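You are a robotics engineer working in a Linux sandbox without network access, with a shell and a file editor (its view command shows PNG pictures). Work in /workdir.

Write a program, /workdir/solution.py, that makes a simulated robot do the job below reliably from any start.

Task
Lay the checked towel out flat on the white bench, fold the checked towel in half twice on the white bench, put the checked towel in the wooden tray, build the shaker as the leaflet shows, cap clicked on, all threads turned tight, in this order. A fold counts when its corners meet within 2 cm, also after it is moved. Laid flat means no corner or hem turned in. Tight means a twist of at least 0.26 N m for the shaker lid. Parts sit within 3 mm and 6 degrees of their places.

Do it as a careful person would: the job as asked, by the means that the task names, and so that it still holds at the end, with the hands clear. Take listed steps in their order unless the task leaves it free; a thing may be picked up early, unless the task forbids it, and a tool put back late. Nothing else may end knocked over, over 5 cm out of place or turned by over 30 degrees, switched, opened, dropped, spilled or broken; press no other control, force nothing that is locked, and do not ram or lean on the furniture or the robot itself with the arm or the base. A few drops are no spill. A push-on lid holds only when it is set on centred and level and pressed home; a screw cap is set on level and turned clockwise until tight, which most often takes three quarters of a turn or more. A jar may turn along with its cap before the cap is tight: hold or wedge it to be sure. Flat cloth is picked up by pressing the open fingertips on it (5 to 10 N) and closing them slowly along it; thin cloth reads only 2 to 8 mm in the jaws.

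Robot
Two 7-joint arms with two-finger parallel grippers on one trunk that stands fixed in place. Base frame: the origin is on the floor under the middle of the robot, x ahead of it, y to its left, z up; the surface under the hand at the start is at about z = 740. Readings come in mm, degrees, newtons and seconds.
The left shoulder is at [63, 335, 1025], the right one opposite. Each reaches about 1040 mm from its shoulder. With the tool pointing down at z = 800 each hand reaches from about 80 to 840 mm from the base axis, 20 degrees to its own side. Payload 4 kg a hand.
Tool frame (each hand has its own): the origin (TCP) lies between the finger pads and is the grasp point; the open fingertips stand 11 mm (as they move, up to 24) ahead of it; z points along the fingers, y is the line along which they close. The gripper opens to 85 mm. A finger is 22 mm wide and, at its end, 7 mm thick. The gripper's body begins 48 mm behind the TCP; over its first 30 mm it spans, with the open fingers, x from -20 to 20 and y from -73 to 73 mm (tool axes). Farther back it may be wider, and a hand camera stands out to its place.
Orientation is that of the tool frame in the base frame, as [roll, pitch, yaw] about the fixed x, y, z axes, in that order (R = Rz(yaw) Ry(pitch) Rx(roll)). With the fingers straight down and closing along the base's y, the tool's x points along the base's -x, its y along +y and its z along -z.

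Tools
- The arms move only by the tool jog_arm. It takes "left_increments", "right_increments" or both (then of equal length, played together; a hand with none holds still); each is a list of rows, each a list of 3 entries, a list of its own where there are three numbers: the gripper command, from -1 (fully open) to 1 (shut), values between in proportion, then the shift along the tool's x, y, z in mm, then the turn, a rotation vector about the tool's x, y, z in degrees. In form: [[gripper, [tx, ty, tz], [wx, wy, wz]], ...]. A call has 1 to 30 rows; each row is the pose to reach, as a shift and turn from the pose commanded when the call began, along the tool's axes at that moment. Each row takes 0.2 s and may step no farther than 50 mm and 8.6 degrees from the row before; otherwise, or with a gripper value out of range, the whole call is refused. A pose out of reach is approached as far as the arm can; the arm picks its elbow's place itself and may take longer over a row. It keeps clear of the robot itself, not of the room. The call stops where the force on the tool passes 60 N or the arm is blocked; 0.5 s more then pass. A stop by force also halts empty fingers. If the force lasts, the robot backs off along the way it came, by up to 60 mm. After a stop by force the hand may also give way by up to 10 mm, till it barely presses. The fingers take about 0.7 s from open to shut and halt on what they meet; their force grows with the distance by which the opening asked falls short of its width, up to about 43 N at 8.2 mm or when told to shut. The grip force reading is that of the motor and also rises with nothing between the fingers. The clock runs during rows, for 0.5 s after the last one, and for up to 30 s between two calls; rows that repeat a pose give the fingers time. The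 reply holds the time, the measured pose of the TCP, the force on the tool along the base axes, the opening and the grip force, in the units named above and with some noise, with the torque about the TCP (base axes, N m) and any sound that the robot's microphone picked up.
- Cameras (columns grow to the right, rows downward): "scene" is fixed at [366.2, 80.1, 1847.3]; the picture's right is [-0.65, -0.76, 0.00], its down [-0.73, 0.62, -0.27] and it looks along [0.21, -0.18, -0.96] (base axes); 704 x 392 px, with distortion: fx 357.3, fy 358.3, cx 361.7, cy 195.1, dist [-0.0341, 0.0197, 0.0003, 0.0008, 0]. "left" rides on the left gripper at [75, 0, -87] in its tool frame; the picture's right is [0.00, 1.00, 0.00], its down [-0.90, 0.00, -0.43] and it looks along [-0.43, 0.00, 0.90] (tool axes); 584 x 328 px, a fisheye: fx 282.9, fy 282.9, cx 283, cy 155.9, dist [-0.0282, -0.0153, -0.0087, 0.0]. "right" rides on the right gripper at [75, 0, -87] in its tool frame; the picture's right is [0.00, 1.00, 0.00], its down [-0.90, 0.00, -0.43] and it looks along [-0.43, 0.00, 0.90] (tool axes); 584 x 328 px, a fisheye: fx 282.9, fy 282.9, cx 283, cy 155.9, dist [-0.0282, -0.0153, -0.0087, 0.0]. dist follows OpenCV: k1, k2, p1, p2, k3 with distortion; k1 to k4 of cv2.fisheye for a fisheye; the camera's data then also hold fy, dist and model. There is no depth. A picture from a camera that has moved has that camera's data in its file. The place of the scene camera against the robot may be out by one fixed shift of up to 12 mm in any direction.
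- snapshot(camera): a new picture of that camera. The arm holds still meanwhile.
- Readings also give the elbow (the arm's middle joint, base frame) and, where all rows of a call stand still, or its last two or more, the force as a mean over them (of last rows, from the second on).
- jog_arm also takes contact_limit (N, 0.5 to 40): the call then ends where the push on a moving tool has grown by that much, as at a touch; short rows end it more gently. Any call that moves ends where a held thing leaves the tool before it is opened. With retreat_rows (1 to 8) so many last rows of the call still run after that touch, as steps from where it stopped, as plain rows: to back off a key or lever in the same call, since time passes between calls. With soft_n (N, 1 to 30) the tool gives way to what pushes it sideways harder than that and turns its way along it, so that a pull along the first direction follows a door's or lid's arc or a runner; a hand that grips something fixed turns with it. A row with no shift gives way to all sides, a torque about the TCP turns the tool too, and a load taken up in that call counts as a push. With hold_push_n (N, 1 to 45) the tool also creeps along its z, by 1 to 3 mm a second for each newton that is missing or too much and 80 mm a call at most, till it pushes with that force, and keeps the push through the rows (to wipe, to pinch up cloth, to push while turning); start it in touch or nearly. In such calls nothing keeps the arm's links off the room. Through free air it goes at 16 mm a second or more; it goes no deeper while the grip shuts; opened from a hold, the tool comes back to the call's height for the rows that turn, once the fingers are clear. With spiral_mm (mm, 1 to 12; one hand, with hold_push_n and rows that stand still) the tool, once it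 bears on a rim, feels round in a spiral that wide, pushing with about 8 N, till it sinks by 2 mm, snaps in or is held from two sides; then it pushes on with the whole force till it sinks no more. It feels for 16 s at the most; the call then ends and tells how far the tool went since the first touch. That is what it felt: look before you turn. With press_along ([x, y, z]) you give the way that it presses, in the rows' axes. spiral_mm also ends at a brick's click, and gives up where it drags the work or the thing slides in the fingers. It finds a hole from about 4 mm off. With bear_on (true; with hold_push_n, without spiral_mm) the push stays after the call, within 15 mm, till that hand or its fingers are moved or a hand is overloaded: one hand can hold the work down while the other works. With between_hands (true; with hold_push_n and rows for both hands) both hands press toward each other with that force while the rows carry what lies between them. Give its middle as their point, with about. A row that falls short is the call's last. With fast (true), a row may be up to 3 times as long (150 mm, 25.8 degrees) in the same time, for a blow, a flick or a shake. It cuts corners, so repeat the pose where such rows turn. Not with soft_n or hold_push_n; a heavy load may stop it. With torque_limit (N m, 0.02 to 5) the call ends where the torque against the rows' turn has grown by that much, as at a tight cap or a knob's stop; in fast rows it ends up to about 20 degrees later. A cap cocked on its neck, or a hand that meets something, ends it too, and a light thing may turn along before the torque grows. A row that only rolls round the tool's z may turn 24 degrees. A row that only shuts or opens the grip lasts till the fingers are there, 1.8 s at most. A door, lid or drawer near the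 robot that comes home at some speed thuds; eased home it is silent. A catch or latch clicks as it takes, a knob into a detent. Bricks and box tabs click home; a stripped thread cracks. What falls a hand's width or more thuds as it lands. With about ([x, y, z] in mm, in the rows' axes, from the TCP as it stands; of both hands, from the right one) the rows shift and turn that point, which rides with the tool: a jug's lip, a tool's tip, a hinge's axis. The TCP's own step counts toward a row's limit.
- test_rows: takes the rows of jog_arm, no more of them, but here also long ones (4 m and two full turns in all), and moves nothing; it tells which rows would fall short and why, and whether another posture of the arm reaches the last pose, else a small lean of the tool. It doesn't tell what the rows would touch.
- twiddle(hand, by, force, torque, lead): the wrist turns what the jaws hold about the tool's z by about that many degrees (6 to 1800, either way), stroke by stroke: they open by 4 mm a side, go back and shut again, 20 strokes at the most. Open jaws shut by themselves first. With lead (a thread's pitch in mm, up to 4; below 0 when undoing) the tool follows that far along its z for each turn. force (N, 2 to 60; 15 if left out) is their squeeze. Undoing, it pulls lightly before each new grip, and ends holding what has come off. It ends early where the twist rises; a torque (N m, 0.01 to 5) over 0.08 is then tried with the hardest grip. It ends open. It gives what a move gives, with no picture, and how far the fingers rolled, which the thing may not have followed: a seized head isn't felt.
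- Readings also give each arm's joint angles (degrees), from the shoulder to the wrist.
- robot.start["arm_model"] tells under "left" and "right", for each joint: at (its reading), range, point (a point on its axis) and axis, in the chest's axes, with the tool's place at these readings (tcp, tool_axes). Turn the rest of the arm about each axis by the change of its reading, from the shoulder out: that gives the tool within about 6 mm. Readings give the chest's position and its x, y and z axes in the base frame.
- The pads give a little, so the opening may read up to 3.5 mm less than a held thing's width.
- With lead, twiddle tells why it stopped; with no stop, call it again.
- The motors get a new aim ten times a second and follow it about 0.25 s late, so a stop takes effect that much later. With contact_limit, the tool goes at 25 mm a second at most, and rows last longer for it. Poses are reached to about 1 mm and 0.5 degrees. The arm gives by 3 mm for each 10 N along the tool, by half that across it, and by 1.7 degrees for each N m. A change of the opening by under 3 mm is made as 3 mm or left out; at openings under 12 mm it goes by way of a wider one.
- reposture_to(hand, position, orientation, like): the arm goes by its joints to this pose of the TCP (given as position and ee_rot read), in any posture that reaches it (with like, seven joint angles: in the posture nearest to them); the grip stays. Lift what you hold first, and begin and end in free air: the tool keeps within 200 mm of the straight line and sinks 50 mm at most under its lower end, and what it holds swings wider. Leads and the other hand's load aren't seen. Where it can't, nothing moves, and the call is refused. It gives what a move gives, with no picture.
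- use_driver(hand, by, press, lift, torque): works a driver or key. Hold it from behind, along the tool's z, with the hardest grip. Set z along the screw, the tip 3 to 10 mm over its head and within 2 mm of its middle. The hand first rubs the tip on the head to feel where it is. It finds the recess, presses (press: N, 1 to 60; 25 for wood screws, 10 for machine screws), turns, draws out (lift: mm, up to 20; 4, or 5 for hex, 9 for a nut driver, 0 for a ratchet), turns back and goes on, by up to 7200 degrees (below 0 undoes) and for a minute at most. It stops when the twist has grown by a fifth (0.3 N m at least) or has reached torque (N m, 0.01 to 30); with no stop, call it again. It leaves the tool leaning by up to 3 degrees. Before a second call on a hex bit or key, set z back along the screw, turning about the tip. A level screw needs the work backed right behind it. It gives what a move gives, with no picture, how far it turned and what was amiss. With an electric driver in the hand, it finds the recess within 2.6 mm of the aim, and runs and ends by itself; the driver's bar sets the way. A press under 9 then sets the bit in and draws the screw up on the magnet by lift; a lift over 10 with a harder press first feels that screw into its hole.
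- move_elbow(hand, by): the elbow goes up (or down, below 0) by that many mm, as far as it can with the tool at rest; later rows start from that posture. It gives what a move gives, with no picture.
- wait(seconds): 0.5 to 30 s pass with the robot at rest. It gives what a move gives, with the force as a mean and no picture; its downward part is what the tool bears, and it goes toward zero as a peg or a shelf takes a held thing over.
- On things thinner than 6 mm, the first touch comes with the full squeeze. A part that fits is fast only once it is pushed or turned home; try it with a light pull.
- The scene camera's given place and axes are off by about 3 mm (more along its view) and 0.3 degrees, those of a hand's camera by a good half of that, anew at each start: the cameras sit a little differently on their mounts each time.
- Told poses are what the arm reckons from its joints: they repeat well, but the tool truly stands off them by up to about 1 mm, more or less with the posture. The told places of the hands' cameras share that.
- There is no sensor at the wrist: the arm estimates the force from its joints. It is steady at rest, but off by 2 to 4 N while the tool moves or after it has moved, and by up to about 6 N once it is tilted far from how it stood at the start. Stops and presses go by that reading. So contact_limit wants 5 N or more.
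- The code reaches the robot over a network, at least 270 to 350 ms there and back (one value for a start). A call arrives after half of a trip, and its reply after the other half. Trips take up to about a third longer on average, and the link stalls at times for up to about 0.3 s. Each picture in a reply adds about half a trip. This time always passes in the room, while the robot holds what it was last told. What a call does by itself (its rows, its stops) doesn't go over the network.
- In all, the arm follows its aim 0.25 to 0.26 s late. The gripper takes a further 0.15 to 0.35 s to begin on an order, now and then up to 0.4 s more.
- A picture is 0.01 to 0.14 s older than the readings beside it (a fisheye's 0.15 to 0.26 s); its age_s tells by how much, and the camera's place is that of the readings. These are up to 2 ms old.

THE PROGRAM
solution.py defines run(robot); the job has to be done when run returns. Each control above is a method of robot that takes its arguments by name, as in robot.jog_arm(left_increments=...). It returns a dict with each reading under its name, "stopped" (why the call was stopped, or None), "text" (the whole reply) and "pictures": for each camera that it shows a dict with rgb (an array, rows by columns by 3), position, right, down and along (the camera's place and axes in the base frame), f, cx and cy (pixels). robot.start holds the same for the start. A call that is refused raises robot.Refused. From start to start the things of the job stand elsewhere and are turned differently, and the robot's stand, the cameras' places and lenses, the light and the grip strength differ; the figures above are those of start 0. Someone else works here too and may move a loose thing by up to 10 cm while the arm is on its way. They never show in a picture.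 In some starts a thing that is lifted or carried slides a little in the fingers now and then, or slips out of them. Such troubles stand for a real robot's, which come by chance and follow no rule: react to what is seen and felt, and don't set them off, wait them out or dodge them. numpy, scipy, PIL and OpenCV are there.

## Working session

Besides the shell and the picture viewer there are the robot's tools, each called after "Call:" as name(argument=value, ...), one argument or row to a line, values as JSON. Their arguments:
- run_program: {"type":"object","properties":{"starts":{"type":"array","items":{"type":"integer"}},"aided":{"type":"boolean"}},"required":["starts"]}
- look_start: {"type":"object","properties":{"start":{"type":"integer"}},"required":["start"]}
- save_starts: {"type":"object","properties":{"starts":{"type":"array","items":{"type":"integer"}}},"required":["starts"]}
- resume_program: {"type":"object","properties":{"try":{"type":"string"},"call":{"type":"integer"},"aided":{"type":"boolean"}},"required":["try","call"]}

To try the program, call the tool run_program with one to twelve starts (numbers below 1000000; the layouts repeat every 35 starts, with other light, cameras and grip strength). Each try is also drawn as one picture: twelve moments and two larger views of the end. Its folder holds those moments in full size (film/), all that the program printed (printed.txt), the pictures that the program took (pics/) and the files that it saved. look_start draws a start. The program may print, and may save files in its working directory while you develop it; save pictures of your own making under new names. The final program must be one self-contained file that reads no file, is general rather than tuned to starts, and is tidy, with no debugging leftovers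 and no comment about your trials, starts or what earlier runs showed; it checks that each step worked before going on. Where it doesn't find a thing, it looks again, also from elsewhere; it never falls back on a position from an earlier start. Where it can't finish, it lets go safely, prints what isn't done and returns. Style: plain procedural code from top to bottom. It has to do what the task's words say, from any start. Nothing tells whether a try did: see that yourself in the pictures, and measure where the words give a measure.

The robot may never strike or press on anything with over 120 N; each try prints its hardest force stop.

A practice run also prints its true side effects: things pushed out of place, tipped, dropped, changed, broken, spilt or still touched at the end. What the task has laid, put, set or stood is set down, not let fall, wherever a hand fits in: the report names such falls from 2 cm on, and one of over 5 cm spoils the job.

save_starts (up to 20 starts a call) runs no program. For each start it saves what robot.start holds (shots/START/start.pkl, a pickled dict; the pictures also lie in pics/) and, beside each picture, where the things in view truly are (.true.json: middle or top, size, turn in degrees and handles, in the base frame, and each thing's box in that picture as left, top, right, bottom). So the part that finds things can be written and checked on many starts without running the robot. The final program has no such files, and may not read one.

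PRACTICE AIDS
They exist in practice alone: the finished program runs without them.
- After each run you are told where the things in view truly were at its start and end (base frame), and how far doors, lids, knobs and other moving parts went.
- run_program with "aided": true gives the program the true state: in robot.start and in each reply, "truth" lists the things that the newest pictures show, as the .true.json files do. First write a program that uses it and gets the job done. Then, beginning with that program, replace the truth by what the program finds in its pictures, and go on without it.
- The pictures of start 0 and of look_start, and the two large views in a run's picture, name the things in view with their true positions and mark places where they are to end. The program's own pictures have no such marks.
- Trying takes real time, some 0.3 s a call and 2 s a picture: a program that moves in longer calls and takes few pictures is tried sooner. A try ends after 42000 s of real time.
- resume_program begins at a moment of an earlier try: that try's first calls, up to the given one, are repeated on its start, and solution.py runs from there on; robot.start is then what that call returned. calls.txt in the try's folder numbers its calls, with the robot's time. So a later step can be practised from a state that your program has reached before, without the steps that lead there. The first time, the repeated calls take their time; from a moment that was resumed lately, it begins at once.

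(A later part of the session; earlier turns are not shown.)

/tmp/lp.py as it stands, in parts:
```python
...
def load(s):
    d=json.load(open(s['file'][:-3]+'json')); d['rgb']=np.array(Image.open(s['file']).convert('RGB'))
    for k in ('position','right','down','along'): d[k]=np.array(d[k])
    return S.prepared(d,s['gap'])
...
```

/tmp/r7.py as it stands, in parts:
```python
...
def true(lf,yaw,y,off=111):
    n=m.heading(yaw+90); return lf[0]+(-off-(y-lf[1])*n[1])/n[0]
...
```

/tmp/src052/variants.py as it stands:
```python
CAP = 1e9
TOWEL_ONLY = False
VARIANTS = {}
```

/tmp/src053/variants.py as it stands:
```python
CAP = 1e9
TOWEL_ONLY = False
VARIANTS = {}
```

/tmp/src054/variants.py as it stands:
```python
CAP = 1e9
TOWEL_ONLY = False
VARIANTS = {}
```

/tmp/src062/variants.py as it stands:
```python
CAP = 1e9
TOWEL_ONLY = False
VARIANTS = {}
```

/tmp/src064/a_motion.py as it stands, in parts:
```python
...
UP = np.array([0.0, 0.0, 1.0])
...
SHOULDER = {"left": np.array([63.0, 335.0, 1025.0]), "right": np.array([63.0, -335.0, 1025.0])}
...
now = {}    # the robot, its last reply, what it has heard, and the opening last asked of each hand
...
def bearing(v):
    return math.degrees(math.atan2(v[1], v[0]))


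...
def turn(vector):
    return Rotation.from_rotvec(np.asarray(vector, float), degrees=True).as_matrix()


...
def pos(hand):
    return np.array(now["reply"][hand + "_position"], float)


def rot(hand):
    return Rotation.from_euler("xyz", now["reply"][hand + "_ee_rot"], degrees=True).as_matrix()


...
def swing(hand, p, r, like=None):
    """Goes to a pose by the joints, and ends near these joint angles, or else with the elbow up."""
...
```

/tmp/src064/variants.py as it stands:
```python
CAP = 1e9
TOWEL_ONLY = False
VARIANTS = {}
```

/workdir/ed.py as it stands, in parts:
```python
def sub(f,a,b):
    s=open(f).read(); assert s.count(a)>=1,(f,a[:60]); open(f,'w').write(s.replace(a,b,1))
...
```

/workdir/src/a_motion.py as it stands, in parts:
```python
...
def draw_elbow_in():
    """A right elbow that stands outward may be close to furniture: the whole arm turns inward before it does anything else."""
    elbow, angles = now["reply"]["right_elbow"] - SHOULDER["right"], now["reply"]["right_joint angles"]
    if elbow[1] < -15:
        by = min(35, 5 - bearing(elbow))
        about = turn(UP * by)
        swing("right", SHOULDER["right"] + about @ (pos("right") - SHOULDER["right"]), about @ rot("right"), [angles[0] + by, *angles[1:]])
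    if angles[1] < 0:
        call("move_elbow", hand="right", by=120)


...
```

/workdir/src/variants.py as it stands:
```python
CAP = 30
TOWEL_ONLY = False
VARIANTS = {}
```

```bash
cd /workdir && grep -v "AT \|TW \|LF \|TR " runs/066_start1198/log.txt | cut -c1-400; grep -h "draw_elbow_in" -A3 runs/061*/log.txt | grep -v "AT \|TW \|LF \|TR " | cut -c1-260 | head -70
```

```text
    >> variant None {}
    >> STEP laying the towel flat 0.0
1 t 3.1 l [429.6, 200.0, 1080.2] [-180, 0, -120] F [1.2, -1.5, -1.4] gap 85.1 0.0 q [19, 11, 0, 88, 0, 81, 101] el [139, 309, 1438] find_scene/swing 
2 snap left 85.1 
3 t 5.2 r [418.8, -296.9, 1135.1] [-179, 0, -173] F [0.7, 1.2, 2.1] gap 85.1 0.0 q [-51, 25, -88, 82, 26, 96, 153] el [160, -472, 1408] draw_elbow_in/swing stopped (right hand): the arm was blocked; the commanded pose is now the measured one
    !! the right upper arm leant on something, up to 32 N
    !! TROUBLE an arm met something on its way ['dev_run', 'spread_towel', 'find_scene', 'draw_elbow_in', 'swing', 'call']
4 snap left 85.1 trouble
5 snap right 85.1 
6 t 7.1 r [418.9, -297.0, 1135.1] [-179, 0, -173] F [0.7, 1.2, 2.0] gap 85.1 0.1 q [-51, 25, -88, 82, 26, 96, 153] el [160, -472, 1408] let_go_safely/jaws 
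    !! the right upper arm leant on something, up to 11 N
7 t 8.9 r [418.6, -297.1, 1233.8] [-180, 0, -173] F [0.5, -0.9, 0.2] gap 85.1 0.1 q [-42, 24, -84, 61, 27, 114, 156] el [176, -447, 1412] dev_run/let_go_safely 
    !! the right upper arm leant on something, up to 11 N
8 t 9.9 l [429.7, 199.6, 1080.2] [180, 0, -120] F [0.6, -1.1, -0.5] gap 85.1 0.1 q [19, 11, 0, 88, 0, 81, 101] el [139, 309, 1438] let_go_safely/jaws 
9 t 11.7 l [429.6, 199.4, 1180.4] [180, 0, -120] F [1.8, -1.3, -0.2] gap 85.1 0.1 q [19, 11, -1, 69, 0, 100, 101] el [140, 309, 1437] dev_run/let_go_safely 
    !! EXC Traceback (most recent call last):
  File "solution.py", line 1964, in dev_run
    step()
    ~~~~^^
  File "solution.py", line 1784, in spread_towel
    pics = find_scene()
  File "solution.py", line 802, in find_scene
    draw_elbow_in()
    ~~~~~~~~~~~~~^^
  File "solution.py", line 230, in draw_elbow_in
    swing("right", SHOULDER["right"] + about @ (pos("right") - SHOULDER["right"]), about @ rot("right"), [angles[0] + by, *angles[1:]])
    ~~~~~^^^^^^^^^^^^^^^^^^^^^^^^^^^^^^^^^^^^^^^^^^^^^^^^^^^^^^^^^^^^^^^^^^^^^^^^^^^^^^^^^^^^^^^^^^^^^^^^^^^^^^^^^^^^^^^^^^^^^^^^^^^^^^
  File "solution.py", line 217, in swing
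    call("reposture_to", hand=hand, position=p.tolist(), like=like or upright_posture(hand, p, r).tolist(),
    ~~~~^^^^^^^^^^^^^^^^^^^^^^^^^^^^^^^^^^^^^^^^^^^^^^^^^^^^^^^^^^^^^^^^^^^^^^^^^^^^^^^^^^^^^^^^^^^^^^^^^^^
         orientation=Rotation.from_matrix(r).as_euler("xyz", degrees=True).tolist())
         ^^^^^^^^^^^^^^^^^^^^^^^^^^^^^^^^^^^^^^^^^^^^^^^^^^^^^^^^^^^^^^^^^^^^^^^^^^^
  File "solution.py", line 176, in call
    raise Trouble("an arm met something on its way")
<run_path>.Trouble: an arm met something on its way

During handling of the above exception, another exception occurred:

Traceback (most recent call last):
  File "solution.py", line 1972, in dev_run
    dump_towel()
    ~~~~~~~~~~^^
  File "solution.py", line 1890, in dump_towel
    p = np.array([scene["edge"] + 200, scene["middle"][1] - 280, 1000])
                  ~~~~~^^^^^^^^
KeyError: 'edge'

10 t 12.7 r [418.8, -297.3, 1233.4] [-180, 0, -173] F [0.2, -0.8, 0.6] gap 85.1 0.1 q [-42, 24, -84, 61, 27, 114, 156] el [176, -447, 1412] let_go_safely/jaws 
11 t 14.2 r [419.2, -297.1, 1268.5] [-180, 0, -173] F [-0.3, 0.2, 1.4] gap 85.1 0.1 q [-24, 15, -48, 52, 13, 117, 170] el [153, -380, 1432] dev_run/let_go_safely 
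    !! right hand out of reach, approached as far as the arm can: row 2 (row 2: joint 6 at its end (1 is at the shoulder); short by 5.0 mm and 0.0 degrees)
12 t 15.2 l [429.3, 199.4, 1180.5] [180, 0, -120] F [0.8, -1.3, 0.0] gap 85.1 0.1 q [19, 11, -1, 69, 0, 100, 101] el [140, 309, 1437] let_go_safely/jaws 
13 t 17.0 l [429.0, 199.3, 1269.2] [-179, 0, -120] F [1.4, -1.7, -1.2] gap 85.1 0.0 q [22, 15, 4, 47, -1, 117, 102] el [164, 294, 1431] dev_run/let_go_safely 
    !! left hand out of reach, approached as far as the arm can: row 5 (row 5: joint 6 at its end (1 is at the shoulder); short by 11.0 mm and 1.0 degrees)
3 t 6.2 r [362.0, -80.5, 1099.5] [180, 0, -145] F [0.3, -0.4, -0.6] gap 85.3 0.0 q [-1, 18, -56, 84, 15, 86, 160] el [184, -341, 1427] draw_elbow_in/swing 
4 t 10.4 r [571.3, -206.4, 999.5] [-180, -25, 90] F [-1.1, 1.0, -2.0] gap 85.3 0.0 q [-1, 31, 0, 79, -26, 73, 100] el [276, -338, 1386] hover/swing 
5 t 12.7 l [571.8, 123.1, 1000.1] [-180, -25, -90] F [0.4, 0.8, -0.5] gap 85.3 0.0 q [8, 32, 0, 78, -26, 69, 91] el [279, 304, 1383] hover/glide 
5 t 12.7 r [571.8, -206.3, 1000.3] [-180, -25, 90] F [-0.8, 1.8, -0.7] gap 85.3 0.0 q [-1, 31, 0, 79, -26, 73, 100] el [276, -338, 1386] hover/glide 
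--
3 t 6.2 r [278.8, -83.6, 1140.5] [-180, 0, -145] F [0.9, 0.2, 0.3] gap 85.2 0.0 q [162, -33, 70, 89, 31, 102, 127] el [273, -391, 1383] draw_elbow_in/swing 
4 t 8.3 r [279.1, -83.7, 1140.3] [180, 0, -145] F [-0.8, -0.7, 0.8] gap 85.2 0.0 q [148, -12, 87, 89, 12, 92, 154] el [134, -362, 1438] find_scene/draw_elbow_in 
    !! right hand out of reach, approached as far as the arm can: row 1
5 t 16.3 r [497.6, -268.0, 1000.1] [180, -25, 90] F [-0.6, 0.3, -0.6] gap 85.2 0.0 q [-8, 22, 2, 93, -27, 71, 110] el [216, -357, 1415] hover/swing 
6 t 18.4 l [498.4, 62.5, 1000.1] [180, -25, -90] F [1.4, -0.4, 1.5] gap 85.2 0.1 q [17, 24, -1, 89, -27, 62, 85] el [228, 285, 1408] hover/glide 
--
3 t 6.4 r [613.5, -573.8, 1022.5] [180, 0, -145] F [0.7, -1.5, 0.1] gap 85.1 0.0 q [-4, 50, 61, 48, -43, 99, -100] el [387, -359, 1288] draw_elbow_in/swing 
4 t 17.9 r [558.7, -278.0, 999.9] [-180, -25, 90] F [0.3, -0.1, -1.3] gap 85.1 0.1 q [-10, 30, -1, 80, -25, 75, 106] el [266, -372, 1389] hover/swing 
5 t 20.1 l [559.7, 52.6, 999.2] [180, -25, -90] F [-0.4, -1.0, -2.2] gap 85.1 0.1 q [15, 32, -2, 77, -25, 66, 82] el [277, 276, 1381] hover/glide 
5 t 20.1 r [558.3, -277.8, 1000.2] [-180, -25, 90] F [1.0, 0.7, -0.4] gap 85.1 0.1 q [-10, 30, -1, 80, -25, 75, 107] el [266, -372, 1389] hover/glide 
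--
3 t 6.3 r [278.5, -99.5, 1140.9] [-180, 0, -145] F [1.4, 0.1, -0.2] gap 85.1 0.0 q [139, -11, 79, 90, 12, 92, 156] el [125, -373, 1438] draw_elbow_in/swing 
4 t 7.8 r [278.6, -99.9, 1140.7] [-180, 0, -145] F [0.9, 0.8, -0.2] gap 85.1 0.1 q [129, -6, 76, 90, 6, 91, 163] el [91, -352, 1444] find_scene/draw_elbow_in 
    !! right hand out of reach, approached as far as the arm can: row 1
5 t 14.7 r [571.9, -193.3, 1000.1] [180, -25, 90] F [0.2, -0.1, 0.6] gap 85.1 0.0 q [-3, 31, -6, 79, -23, 71, 96] el [276, -348, 1386] hover/swing 
6 t 16.8 l [573.0, 136.9, 999.9] [180, -25, -90] F [0.2, 0.4, 0.4] gap 85.1 0.1 q [7, 31, 0, 78, -26, 70, 92] el [278, 308, 1384] hover/glide 
--
3 t 5.7 r [479.4, -546.9, 1102.6] [-180, 0, -157] F [-0.8, -3.1, 0.5] gap 85.2 0.1 q [7, 29, 60, 70, -25, 94, -109] el [267, -315, 1391] draw_elbow_in/swing 
4 t 17.2 r [578.3, -199.1, 999.7] [-180, -25, 90] F [1.1, -1.7, -0.4] gap 85.2 0.1 q [-1, 32, -1, 77, -26, 73, 98] el [281, -339, 1383] hover/swing 
5 t 20.0 l [577.9, 131.3, 999.5] [180, -25, -90] F [0.7, 0.3, 0.5] gap 85.2 0.1 q [7, 32, -1, 76, -26, 70, 91] el [284, 309, 1380] hover/glide 
5 t 20.0 r [579.0, -198.5, 1000.2] [-180, -25, 90] F [0.9, -0.7, -0.3] gap 85.2 0.1 q [-1, 32, -1, 77, -26, 73, 98] el [283, -338, 1382] hover/glide 
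--
3 t 6.2 r [609.9, -584.0, 1023.1] [180, 0, -145] F [0.5, 1.0, -1.8] gap 85.1 0.0 q [-4, 53, 69, 46, -50, 102, -98] el [399, -360, 1273] draw_elbow_in/swing 
4 t 17.6 r [565.2, -279.5, 1000.6] [-180, -25, 90] F [0.0, -0.3, -0.2] gap 85.1 0.1 q [-9, 31, 0, 79, -26, 76, 107] el [273, -369, 1386] hover/swing 
5 t 19.7 l [565.5, 49.8, 1001.1] [180, -25, -90] F [-1.6, -1.6, 0.3] gap 85.1 0.1 q [16, 33, -1, 75, -25, 67, 82] el [282, 273, 1378] hover/glide 
5 t 19.7 r [565.5, -280.5, 999.4] [-180, -25, 90] F [-0.7, 0.0, 0.1] gap 85.1 0.1 q [-9, 31, 0, 79, -26, 76, 107] el [274, -369, 1385] hover/glide 
--
3 t 6.2 r [363.0, -96.3, 1116.1] [180, 0, -145] F [0.7, -1.3, 0.5] gap 85.2 0.0 q [-14, 32, -90, 82, 32, 97, 144] el [270, -394, 1384] draw_elbow_in/swing 
4 t 11.4 r [496.8, -267.4, 1000.5] [180, -25, 90] F [-0.8, -0.6, -0.7] gap 85.2 0.0 q [-9, 22, 0, 93, -26, 71, 109] el [214, -361, 1415] hover/swing 
5 t 13.5 l [496.9, 62.7, 999.3] [180, -25, -90] F [2.6, 2.1, 0.8] gap 85.2 0.1 q [16, 24, -2, 90, -27, 61, 85] el [228, 289, 1409] hover/glide 
5 t 13.5 r [496.7, -267.5, 999.4] [-180, -25, 90] F [-0.3, -1.9, -1.0] gap 85.2 0.1 q [-9, 22, 0, 93, -26, 71, 109] el [215, -361, 1415] hover/glide 
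--
3 t 5.6 r [279.0, -89.0, 1135.3] [-180, 0, -145] F [0.2, -0.1, -1.0] gap 85.2 0.1 q [155, -26, 74, 90, 25, 97, 135] el [228, -396, 1405] draw_elbow_in/swing 
4 t 7.5 r [279.5, -89.5, 1135.2] [180, 0, -145] F [0.5, 1.3, -2.4] gap 85.2 0.0 q [144, -10, 85, 90, 10, 91, 156] el [121, -361, 1440] find_scene/draw_elbow_in 
    !! right hand out of reach, approached as far as the arm can: row 1
5 t 15.3 r [537.8, -268.3, 999.5] [-180, -25, 90] F [0.9, 0.8, -1.0] gap 85.2 0.0 q [-8, 27, 0, 85, -26, 74, 107] el [250, -364, 1399] hover/swing 
6 t 17.5 l [538.9, 62.8, 999.2] [180, -25, -90] F [-0.5, 3.5, 0.1] gap 85.2 0.1 q [16, 29, 0, 82, -26, 64, 84] el [258, 279, 1392] hover/glide 
--
3 t 6.5 r [278.0, -71.8, 1105.4] [-180, 0, -145] F [-1.4, -0.6, 0.1] gap 85.1 0.1 q [-13, 16, -80, 91, 16, 87, 147] el [165, -365, 1431] draw_elbow_in/swing 
4 t 11.2 r [576.6, -192.0, 999.7] [-180, -25, 90] F [-2.3, -0.7, 0.1] gap 85.1 0.1 q [1, 32, 0, 78, -26, 72, 98] el [280, -333, 1384] hover/swing 
5 t 13.4 l [577.9, 140.0, 999.9] [180, -25, -90] F [-0.5, -1.3, -0.3] gap 85.1 0.1 q [7, 32, 1, 77, -27, 70, 93] el [282, 310, 1382] hover/glide 
5 t 13.4 r [576.5, -191.8, 1000.2] [-180, -25, 90] F [-1.6, -1.1, 0.4] gap 85.1 0.0 q [1, 31, 0, 78, -26, 72, 98] el [279, -333, 1384] hover/glide 
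--
3 t 6.2 r [363.1, -94.6, 1073.8] [-180, 0, -145] F [0.7, -1.7, -1.6] gap 85.2 0.1 q [-14, 32, -86, 88, 32, 89, 144] el [268, -394, 1385] draw_elbow_in/swing 
4 t 11.0 r [456.7, -281.1, 999.8] [-180, -25, 90] F [0.3, 2.5, -2.0] gap 85.2 0.0 q [-14, 18, -4, 100, -25, 70, 111] el [182, -367, 1426] hover/swing 
5 t 13.2 l [456.3, 48.9, 999.3] [180, -25, -90] F [0.0, -0.4, 0.3] gap 85.2 0.1 q [18, 20, -3, 96, -26, 57, 82] el [199, 290, 1420] hover/glide 
5 t 13.2 r [457.1, -281.0, 1000.8] [180, -25, 90] F [1.2, 0.9, -1.3] gap 85.2 0.0 q [-15, 18, -4, 100, -25, 70, 112] el [181, -367, 1426] hover/glide 
--
3 t 5.6 r [450.2, -595.5, 1093.1] [-180, 0, -164] F [-0.9, -0.7, -0.1] gap 85.2 0.0 q [6, 37, 81, 72, -37, 99, -98] el [319, -312, 1356] draw_elbow_in/swing 
4 t 16.4 r [575.2, -175.7, 1000.0] [180, -25, 90] F [-0.8, -0.6, -0.3] gap 85.2 0.1 q [2, 31, 0, 78, -26, 71, 96] el [278, -327, 1384] hover/swing 
5 t 18.4 l [576.1, 154.8, 1000.4] [180, -25, -90] F [-1.0, 0.9, -0.9] gap 85.2 0.1 q [5, 32, 0, 77, -26, 71, 93] el [281, 317, 1383] hover/glide 
5 t 18.4 r [575.4, -176.5, 1000.5] [-180, -25, 90] F [-0.9, -0.1, -0.7] gap 85.2 0.0 q [2, 31, 0, 78, -26, 72, 96] el [279, -326, 1384] hover/glide 
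```

```bash
cd /workdir && grep -n "move_elbow" -B6 -A4 final_054.py; python3 - <<'EOF'
import pickle,glob,numpy as np,json
rows=[]
for f in glob.glob('shots/*/start.pkl'):
    s=pickle.load(open(f,'rb')); n=int(f.split('/')[1])
    e=np.array(s['right_elbow'])-[63,-335,1025]; h=np.array(s['right_position'])-[63,-335,1025]
    b=lambda v:round(np.degrees(np.arctan2(v[1],v[0])))
    if e[1]<-15 or h[1]<-60: rows.append((b(h),b(e),n,n%35,s['right_elbow'],s['right_position'],s['right_joint angles']))
for r in sorted(rows): print(r[:4],*[np.round(a).astype(int).tolist() for a in r[4:]])
EOF
```

```text
768-
769-
770-def find_scene():
771-    """Finds the towel, the bench's front edge, the foot of the leaflet and the tray."""
772-    first = [prepared(now["robot"].start["pictures"][hand], 85) for hand in HANDS]
773-    if now["reply"]["right_joint angles"][1] < 0 or now["reply"]["right_elbow"][1] < -450:
774:        call("move_elbow", hand="right", by=120)
775-    swing("left", [430, 200, 1080], down(-120))
776-    first.append(snap("left"))
777-    outline = towel_outline(first, (550, -100), 450)
778-    centres = [(520, -100), (520, 80), (520, -250)]
(-60, -39, 2220, 15) [327, -548, 1267] [368, -853, 1023] [-38, 54, 73, 47, -52, 103, -97]
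(-58, -39, 1170, 15) [317, -542, 1282] [377, -846, 1022] [-38, 52, 64, 47, -46, 100, -100]
(-50, -18, 2129, 29) [257, -397, 1391] [365, -692, 1103] [-16, 29, 60, 70, -25, 94, -109]
(-50, -17, 2199, 29) [257, -396, 1391] [365, -692, 1089] [-16, 29, 59, 72, -24, 92, -109]
(-50, -17, 3074, 29) [258, -396, 1391] [365, -691, 1080] [-16, 29, 59, 74, -24, 90, -109]
(-50, -11, 3044, 34) [321, -385, 1350] [364, -692, 1093] [-10, 38, 83, 72, -39, 100, -97]
(-27, 0, 3033, 23) [208, -334, 1419] [452, -531, 1088] [1, 20, 42, 78, -13, 86, -140]
(-25, 2, 37, 2) [232, -329, 1409] [476, -525, 1060] [3, 24, 43, 80, -16, 83, -140]
(-24, 9, 3027, 17) [195, -314, 1423] [445, -504, 1101] [10, 18, 50, 80, -14, 88, -142]
(-22, 0, 3019, 9) [96, -335, 1444] [382, -465, 1149] [2, 4, 28, 83, -2, 93, -154]
(-22, 24, 3021, 11) [150, -296, 1434] [409, -475, 1122] [26, 12, 62, 84, -11, 90, -144]
(-21, 17, 1048, 33) [185, -297, 1425] [440, -480, 1140] [18, 17, 58, 76, -14, 95, -143]
(-19, 20, 142, 2) [196, -287, 1421] [454, -468, 1107] [21, 19, 58, 80, -16, 90, -144]
(-19, 25, 23, 23) [162, -290, 1431] [428, -458, 1141] [26, 14, 61, 79, -12, 94, -146]
(-18, 20, 17, 17) [201, -286, 1419] [459, -465, 1119] [21, 20, 59, 77, -17, 92, -144]
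(-18, 22, 11, 11) [172, -291, 1429] [431, -455, 1052] [23, 16, 55, 93, -13, 78, -146]
(-18, 28, 16, 16) [171, -277, 1427] [430, -456, 1117] [30, 16, 66, 83, -15, 90, -144]
(-17, 23, 1035, 20) [170, -290, 1429] [438, -449, 1072] [24, 15, 54, 90, -13, 81, -148]
(-15, 25, 3030, 20) [223, -259, 1406] [475, -442, 1051] [27, 24, 63, 87, -22, 82, -143]
(-15, 32, 3031, 21) [198, -249, 1414] [450, -436, 1118] [34, 21, 74, 81, -20, 93, -142]
(-14, 22, 1045, 30) [255, -259, 1391] [509, -445, 1062] [22, 29, 61, 79, -25, 87, -143]
(-14, 28, 3012, 2) [178, -274, 1425] [449, -433, 1128] [29, 17, 63, 79, -15, 93, -148]
(-14, 32, 33, 33) [197, -252, 1415] [455, -431, 1113] [33, 21, 71, 81, -20, 92, -144]
(-14, 33, 3035, 25) [202, -245, 1412] [455, -432, 1116] [34, 22, 74, 80, -21, 93, -143]
(-14, 40, 19, 19) [122, -285, 1439] [403, -422, 1096] [43, 10, 70, 93, -9, 84, -153]
(-12, 22, 3038, 28) [251, -258, 1393] [514, -431, 1069] [23, 28, 60, 77, -24, 88, -145]
(-12, 27, 1046, 31) [244, -241, 1392] [497, -428, 1066] [28, 28, 68, 81, -26, 87, -142]
(-12, 27, 3015, 5) [189, -270, 1421] [464, -422, 1088] [28, 19, 59, 84, -16, 86, -150]
(-11, 35, 21, 21) [226, -221, 1396] [470, -415, 1044] [36, 27, 74, 90, -26, 83, -140]
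(-10, 28, 3024, 14) [199, -262, 1416] [478, -406, 1083] [29, 21, 58, 83, -18, 86, -151]
(-9, 30, 22, 22) [204, -254, 1413] [483, -398, 1078] [31, 22, 60, 83, -19, 86, -152]
(-4, -65, 72, 2) [160, -544, 1373] [409, -358, 1114] [113, -35, 74, 90, 34, 98, 144]
(-3, -63, 9, 9) [166, -534, 1377] [412, -355, 1148] [115, -34, 74, 84, 34, 104, 145]
(-2, -64, 5, 5) [153, -519, 1389] [416, -350, 1108] [113, -31, 80, 90, 30, 95, 148]
(-2, -64, 1158, 3) [140, -490, 1406] [417, -348, 1137] [-60, 26, -89, 82, 26, 97, 154]
(-2, -62, 107, 2) [172, -544, 1369] [416, -350, 1105] [115, -36, 76, 91, 35, 98, 142]
(-1, -62, 1198, 8) [145, -487, 1406] [422, -342, 1133] [-58, 26, -88, 82, 26, 96, 153]
(-1, -61, 1041, 26) [146, -483, 1408] [424, -340, 1138] [-57, 25, -86, 81, 26, 97, 154]
(-1, -60, 3034, 24) [169, -520, 1384] [423, -342, 1128] [117, -32, 79, 86, 32, 99, 146]
(-1, -49, 3032, 22) [192, -486, 1393] [472, -342, 1088] [-47, 30, -75, 81, 29, 90, 154]
(0, -57, 24, 24) [175, -510, 1387] [430, -334, 1135] [120, -31, 81, 84, 32, 100, 146]
(1, -56, 3043, 33) [187, -520, 1378] [432, -331, 1125] [121, -34, 80, 85, 34, 100, 143]
(1, -49, 1177, 22) [256, -556, 1321] [471, -330, 1048] [-47, 46, -96, 88, 46, 96, 134]
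(2, -55, 2115, 15) [172, -489, 1398] [438, -322, 1095] [-52, 28, -84, 86, 28, 90, 149]
(2, -54, 30, 30) [187, -503, 1387] [440, -319, 1110] [-51, 32, -89, 83, 32, 95, 145]
(2, -54, 118, 13) [205, -531, 1365] [439, -320, 1052] [123, -37, 85, 96, 36, 89, 139]
(2, -52, 48, 13) [217, -529, 1361] [441, -319, 1121] [126, -38, 78, 84, 38, 102, 138]
(2, -51, 3, 3) [150, -442, 1420] [440, -320, 1135] [-47, 21, -72, 79, 20, 94, 158]
(2, -50, 31, 31) [152, -440, 1420] [440, -319, 1077] [-46, 21, -67, 89, 19, 83, 158]
(3, -52, 2183, 13) [167, -468, 1408] [441, -318, 1145] [-49, 25, -81, 77, 25, 98, 152]
(3, -51, 3023, 13) [201, -506, 1381] [446, -312, 1116] [-48, 33, -90, 81, 34, 97, 143]
(4, -51, 3040, 30) [195, -501, 1385] [446, -311, 1074] [-49, 32, -85, 88, 32, 89, 144]
(4, -50, 26, 26) [184, -478, 1399] [448, -308, 1072] [-47, 28, -78, 88, 28, 86, 148]
(4, -50, 153, 13) [198, -496, 1386] [447, -310, 1123] [-47, 32, -88, 80, 32, 98, 144]
(5, -47, 83, 13) [209, -491, 1384] [455, -297, 1102] [-44, 32, -85, 82, 32, 94, 143]
(5, -38, 15, 15) [161, -411, 1425] [455, -297, 1104] [-35, 19, -56, 82, 15, 87, 160]
(5, -38, 141, 1) [163, -413, 1425] [453, -300, 1071] [-35, 19, -55, 87, 16, 82, 160]
(5, -38, 1149, 29) [161, -411, 1425] [454, -298, 1100] [-35, 19, -56, 82, 15, 87, 160]
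(5, -38, 3018, 8) [160, -412, 1425] [453, -300, 1094] [-36, 19, -56, 84, 15, 86, 160]
(6, -46, 188, 13) [214, -492, 1382] [458, -294, 1071] [-44, 33, -82, 86, 32, 89, 142]
(6, -41, 1, 1) [180, -438, 1413] [459, -291, 1103] [-39, 23, -67, 81, 22, 89, 153]
(6, -41, 3016, 6) [175, -433, 1416] [455, -296, 1061] [-38, 22, -62, 88, 20, 81, 155]
(6, -35, 3039, 29) [167, -407, 1425] [458, -291, 1093] [-32, 19, -53, 83, 15, 86, 160]
(7, -39, 4, 4) [188, -435, 1412] [464, -283, 1100] [-36, 24, -66, 81, 22, 89, 152]
(7, -39, 12, 12) [190, -438, 1411] [464, -283, 1089] [-37, 24, -66, 82, 22, 87, 152]
(7, -39, 1023, 8) [189, -437, 1411] [463, -284, 1078] [-37, 24, -65, 84, 22, 85, 152]
(7, -34, 36, 1) [173, -409, 1422] [460, -289, 1066] [-32, 20, -52, 87, 16, 81, 158]
(7, -33, 0, 0) [174, -407, 1422] [463, -286, 1083] [-31, 20, -53, 84, 16, 84, 158]
(7, -27, 27, 27) [166, -388, 1428] [460, -289, 1063] [-25, 17, -42, 88, 11, 79, 163]
(9, -36, 3013, 3) [202, -435, 1407] [470, -272, 1078] [-34, 26, -64, 82, 23, 86, 150]
(9, -21, 3109, 29) [188, -382, 1422] [473, -266, 1046] [-19, 20, -39, 87, 13, 78, 159]
(10, -21, 29, 29) [189, -383, 1422] [475, -264, 1062] [-20, 20, -40, 84, 13, 80, 159]
(11, -70, 3010, 0) [100, -436, 1430] [369, -274, 1132] [-63, 16, -94, 89, 16, 92, 150]
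(11, -19, 34, 34) [199, -382, 1418] [481, -252, 1061] [-18, 21, -41, 83, 14, 81, 156]
(12, -67, 2127, 27) [91, -400, 1439] [375, -267, 1141] [106, -11, 81, 90, 11, 92, 156]
(12, -67, 2148, 13) [89, -397, 1439] [374, -266, 1147] [105, -11, 81, 89, 11, 93, 157]
(12, -63, 3029, 19) [137, -478, 1411] [372, -272, 1141] [-58, 24, -100, 87, 24, 97, 140]
(12, -59, 25, 25) [158, -492, 1401] [375, -266, 1126] [118, -28, 73, 92, 26, 96, 135]
(13, -14, 2197, 27) [212, -371, 1415] [489, -236, 1046] [-13, 22, -37, 83, 14, 79, 155]
(14, -60, 6, 6) [109, -416, 1434] [381, -258, 1116] [-54, 14, -83, 90, 14, 88, 151]
(14, -60, 2118, 18) [110, -416, 1434] [381, -257, 1116] [-54, 14, -83, 90, 14, 88, 151]
(14, -54, 3025, 15) [173, -489, 1398] [382, -258, 1135] [123, -28, 74, 90, 28, 98, 133]
(14, -50, 1168, 13) [205, -502, 1381] [384, -253, 1140] [128, -33, 71, 88, 32, 102, 127]
(14, -43, 3020, 10) [85, -356, 1444] [383, -255, 1135] [-34, 6, -52, 86, 4, 90, 162]
(15, -55, 3011, 1) [150, -458, 1415] [386, -250, 1120] [-50, 23, -92, 88, 23, 92, 140]
(15, -54, 223, 13) [147, -452, 1418] [388, -248, 1112] [-50, 22, -89, 89, 22, 90, 141]
(15, -54, 2113, 13) [153, -458, 1415] [387, -249, 1128] [-50, 23, -92, 87, 23, 94, 139]
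(15, -54, 3036, 26) [146, -449, 1419] [388, -247, 1110] [-49, 21, -88, 90, 21, 89, 141]
(15, -40, 14, 14) [88, -356, 1444] [385, -251, 1147] [-32, 6, -50, 84, 4, 92, 162]
(15, -40, 1049, 34) [96, -363, 1443] [389, -246, 1130] [-33, 7, -53, 86, 6, 89, 159]
(15, -37, 3114, 34) [96, -360, 1443] [389, -245, 1134] [-30, 7, -51, 86, 5, 90, 160]
(15, -16, 2164, 29) [235, -385, 1403] [498, -219, 1049] [-15, 26, -47, 80, 19, 81, 149]
(16, -51, 3028, 18) [131, -419, 1430] [391, -243, 1106] [-46, 17, -79, 90, 16, 87, 147]
(17, -47, 106, 1) [142, -420, 1428] [396, -234, 1105] [-43, 18, -77, 89, 17, 87, 145]
(17, -44, 3017, 7) [138, -407, 1431] [398, -232, 1152] [-39, 16, -74, 80, 15, 95, 147]
(17, -35, 3077, 32) [111, -369, 1441] [396, -234, 1147] [-30, 10, -55, 82, 8, 93, 156]
(19, -29, 3079, 34) [135, -375, 1437] [406, -215, 1118] [-26, 13, -55, 85, 10, 88, 151]
(19, -27, 3042, 32) [135, -371, 1437] [407, -214, 1104] [-23, 12, -52, 87, 10, 86, 151]
(20, -32, 2188, 18) [159, -396, 1429] [410, -208, 1086] [-29, 17, -64, 89, 16, 84, 144]
(21, -30, 2162, 27) [166, -395, 1427] [413, -202, 1086] [-27, 18, -64, 88, 16, 84, 143]
(22, -16, 3037, 27) [155, -362, 1434] [418, -191, 1144] [-14, 14, -48, 77, 11, 93, 148]
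```

View /workdir/runs/064_start1198/film/04_6s.png

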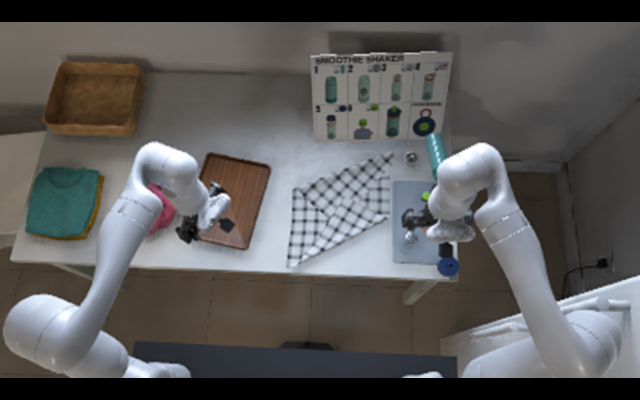

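```bash
cd /workdir && cat > /tmp/e3.py <<'EOF'
import sys; sys.path.insert(0,'/workdir')
from ed import *
sub(A,'''    """A right elbow that stands outward may be close to furniture: the whole arm turns inward before it does anything else."""
    elbow, angles = now["reply"]["right_elbow"] - SHOULDER["right"], now["reply"]["right_joint angles"]
    if elbow[1] < -15:
        by = min(35, 5 - bearing(elbow))
        about = turn(UP * by)
        swing("right", SHOULDER["right"] + about @ (pos("right") - SHOULDER["right"]), about @ rot("right"), [angles[0] + by, *angles[1:]])
    if angles[1] < 0:
''','''    """A right elbow that stands outward may be close to furniture. It rises first, or, if the hand is still farther out, turns in with it."""
    elbow, hand = now["reply"]["right_elbow"] - SHOULDER["right"], pos("right") - SHOULDER["right"]
    angles = now["reply"]["right_joint angles"]
    if bearing(hand) < bearing(elbow) < -5:
        by = min(35, 5 - bearing(elbow))
        about = turn(UP * by)
        swing("right", SHOULDER["right"] + about @ hand, about @ rot("right"), [angles[0] + by, *angles[1:]])
    elif angles[1] < 0 or elbow[1] < -100:
''')
EOF
python3 /tmp/e3.py; printf 'CAP = 20\nTOWEL_ONLY = True\nVARIANTS = {}\n' > src/variants.py && python3 build.py dev
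python3 - <<'EOF'
# bench position by layout, to pick the starts nearest the fridge
import glob,json
b={}
for n in range(35):
    for t in (json.load(open(f)) for f in glob.glob(f'/workdir/shots/{n}/pics/000_scene.true.json')):
        for o in (t if isinstance(t,list) else t.get('things',[])):
            if o.get('name')=='white bench': b.setdefault(tuple(o['top'][:2]),[]).append(n)
print(b)
EOF
```

```text
{(680.0, 210.0): [0, 4, 6, 7, 12], (730.0, 210.0): [1, 3, 8], (730.0, 110.0): [2, 33], (730.0, 160.0): [5, 15, 25, 26], (630.0, 110.0): [9, 11], (630.0, 210.0): [10, 13, 14], (680.0, 160.0): [16, 19, 21, 22, 28, 31], (580.0, 110.0): [17], (730.0, 260.0): [18, 27, 29, 32, 34], (580.0, 160.0): [20], (680.0, 110.0): [23], (630.0, 160.0): [24], (580.0, 210.0): [30]}
```

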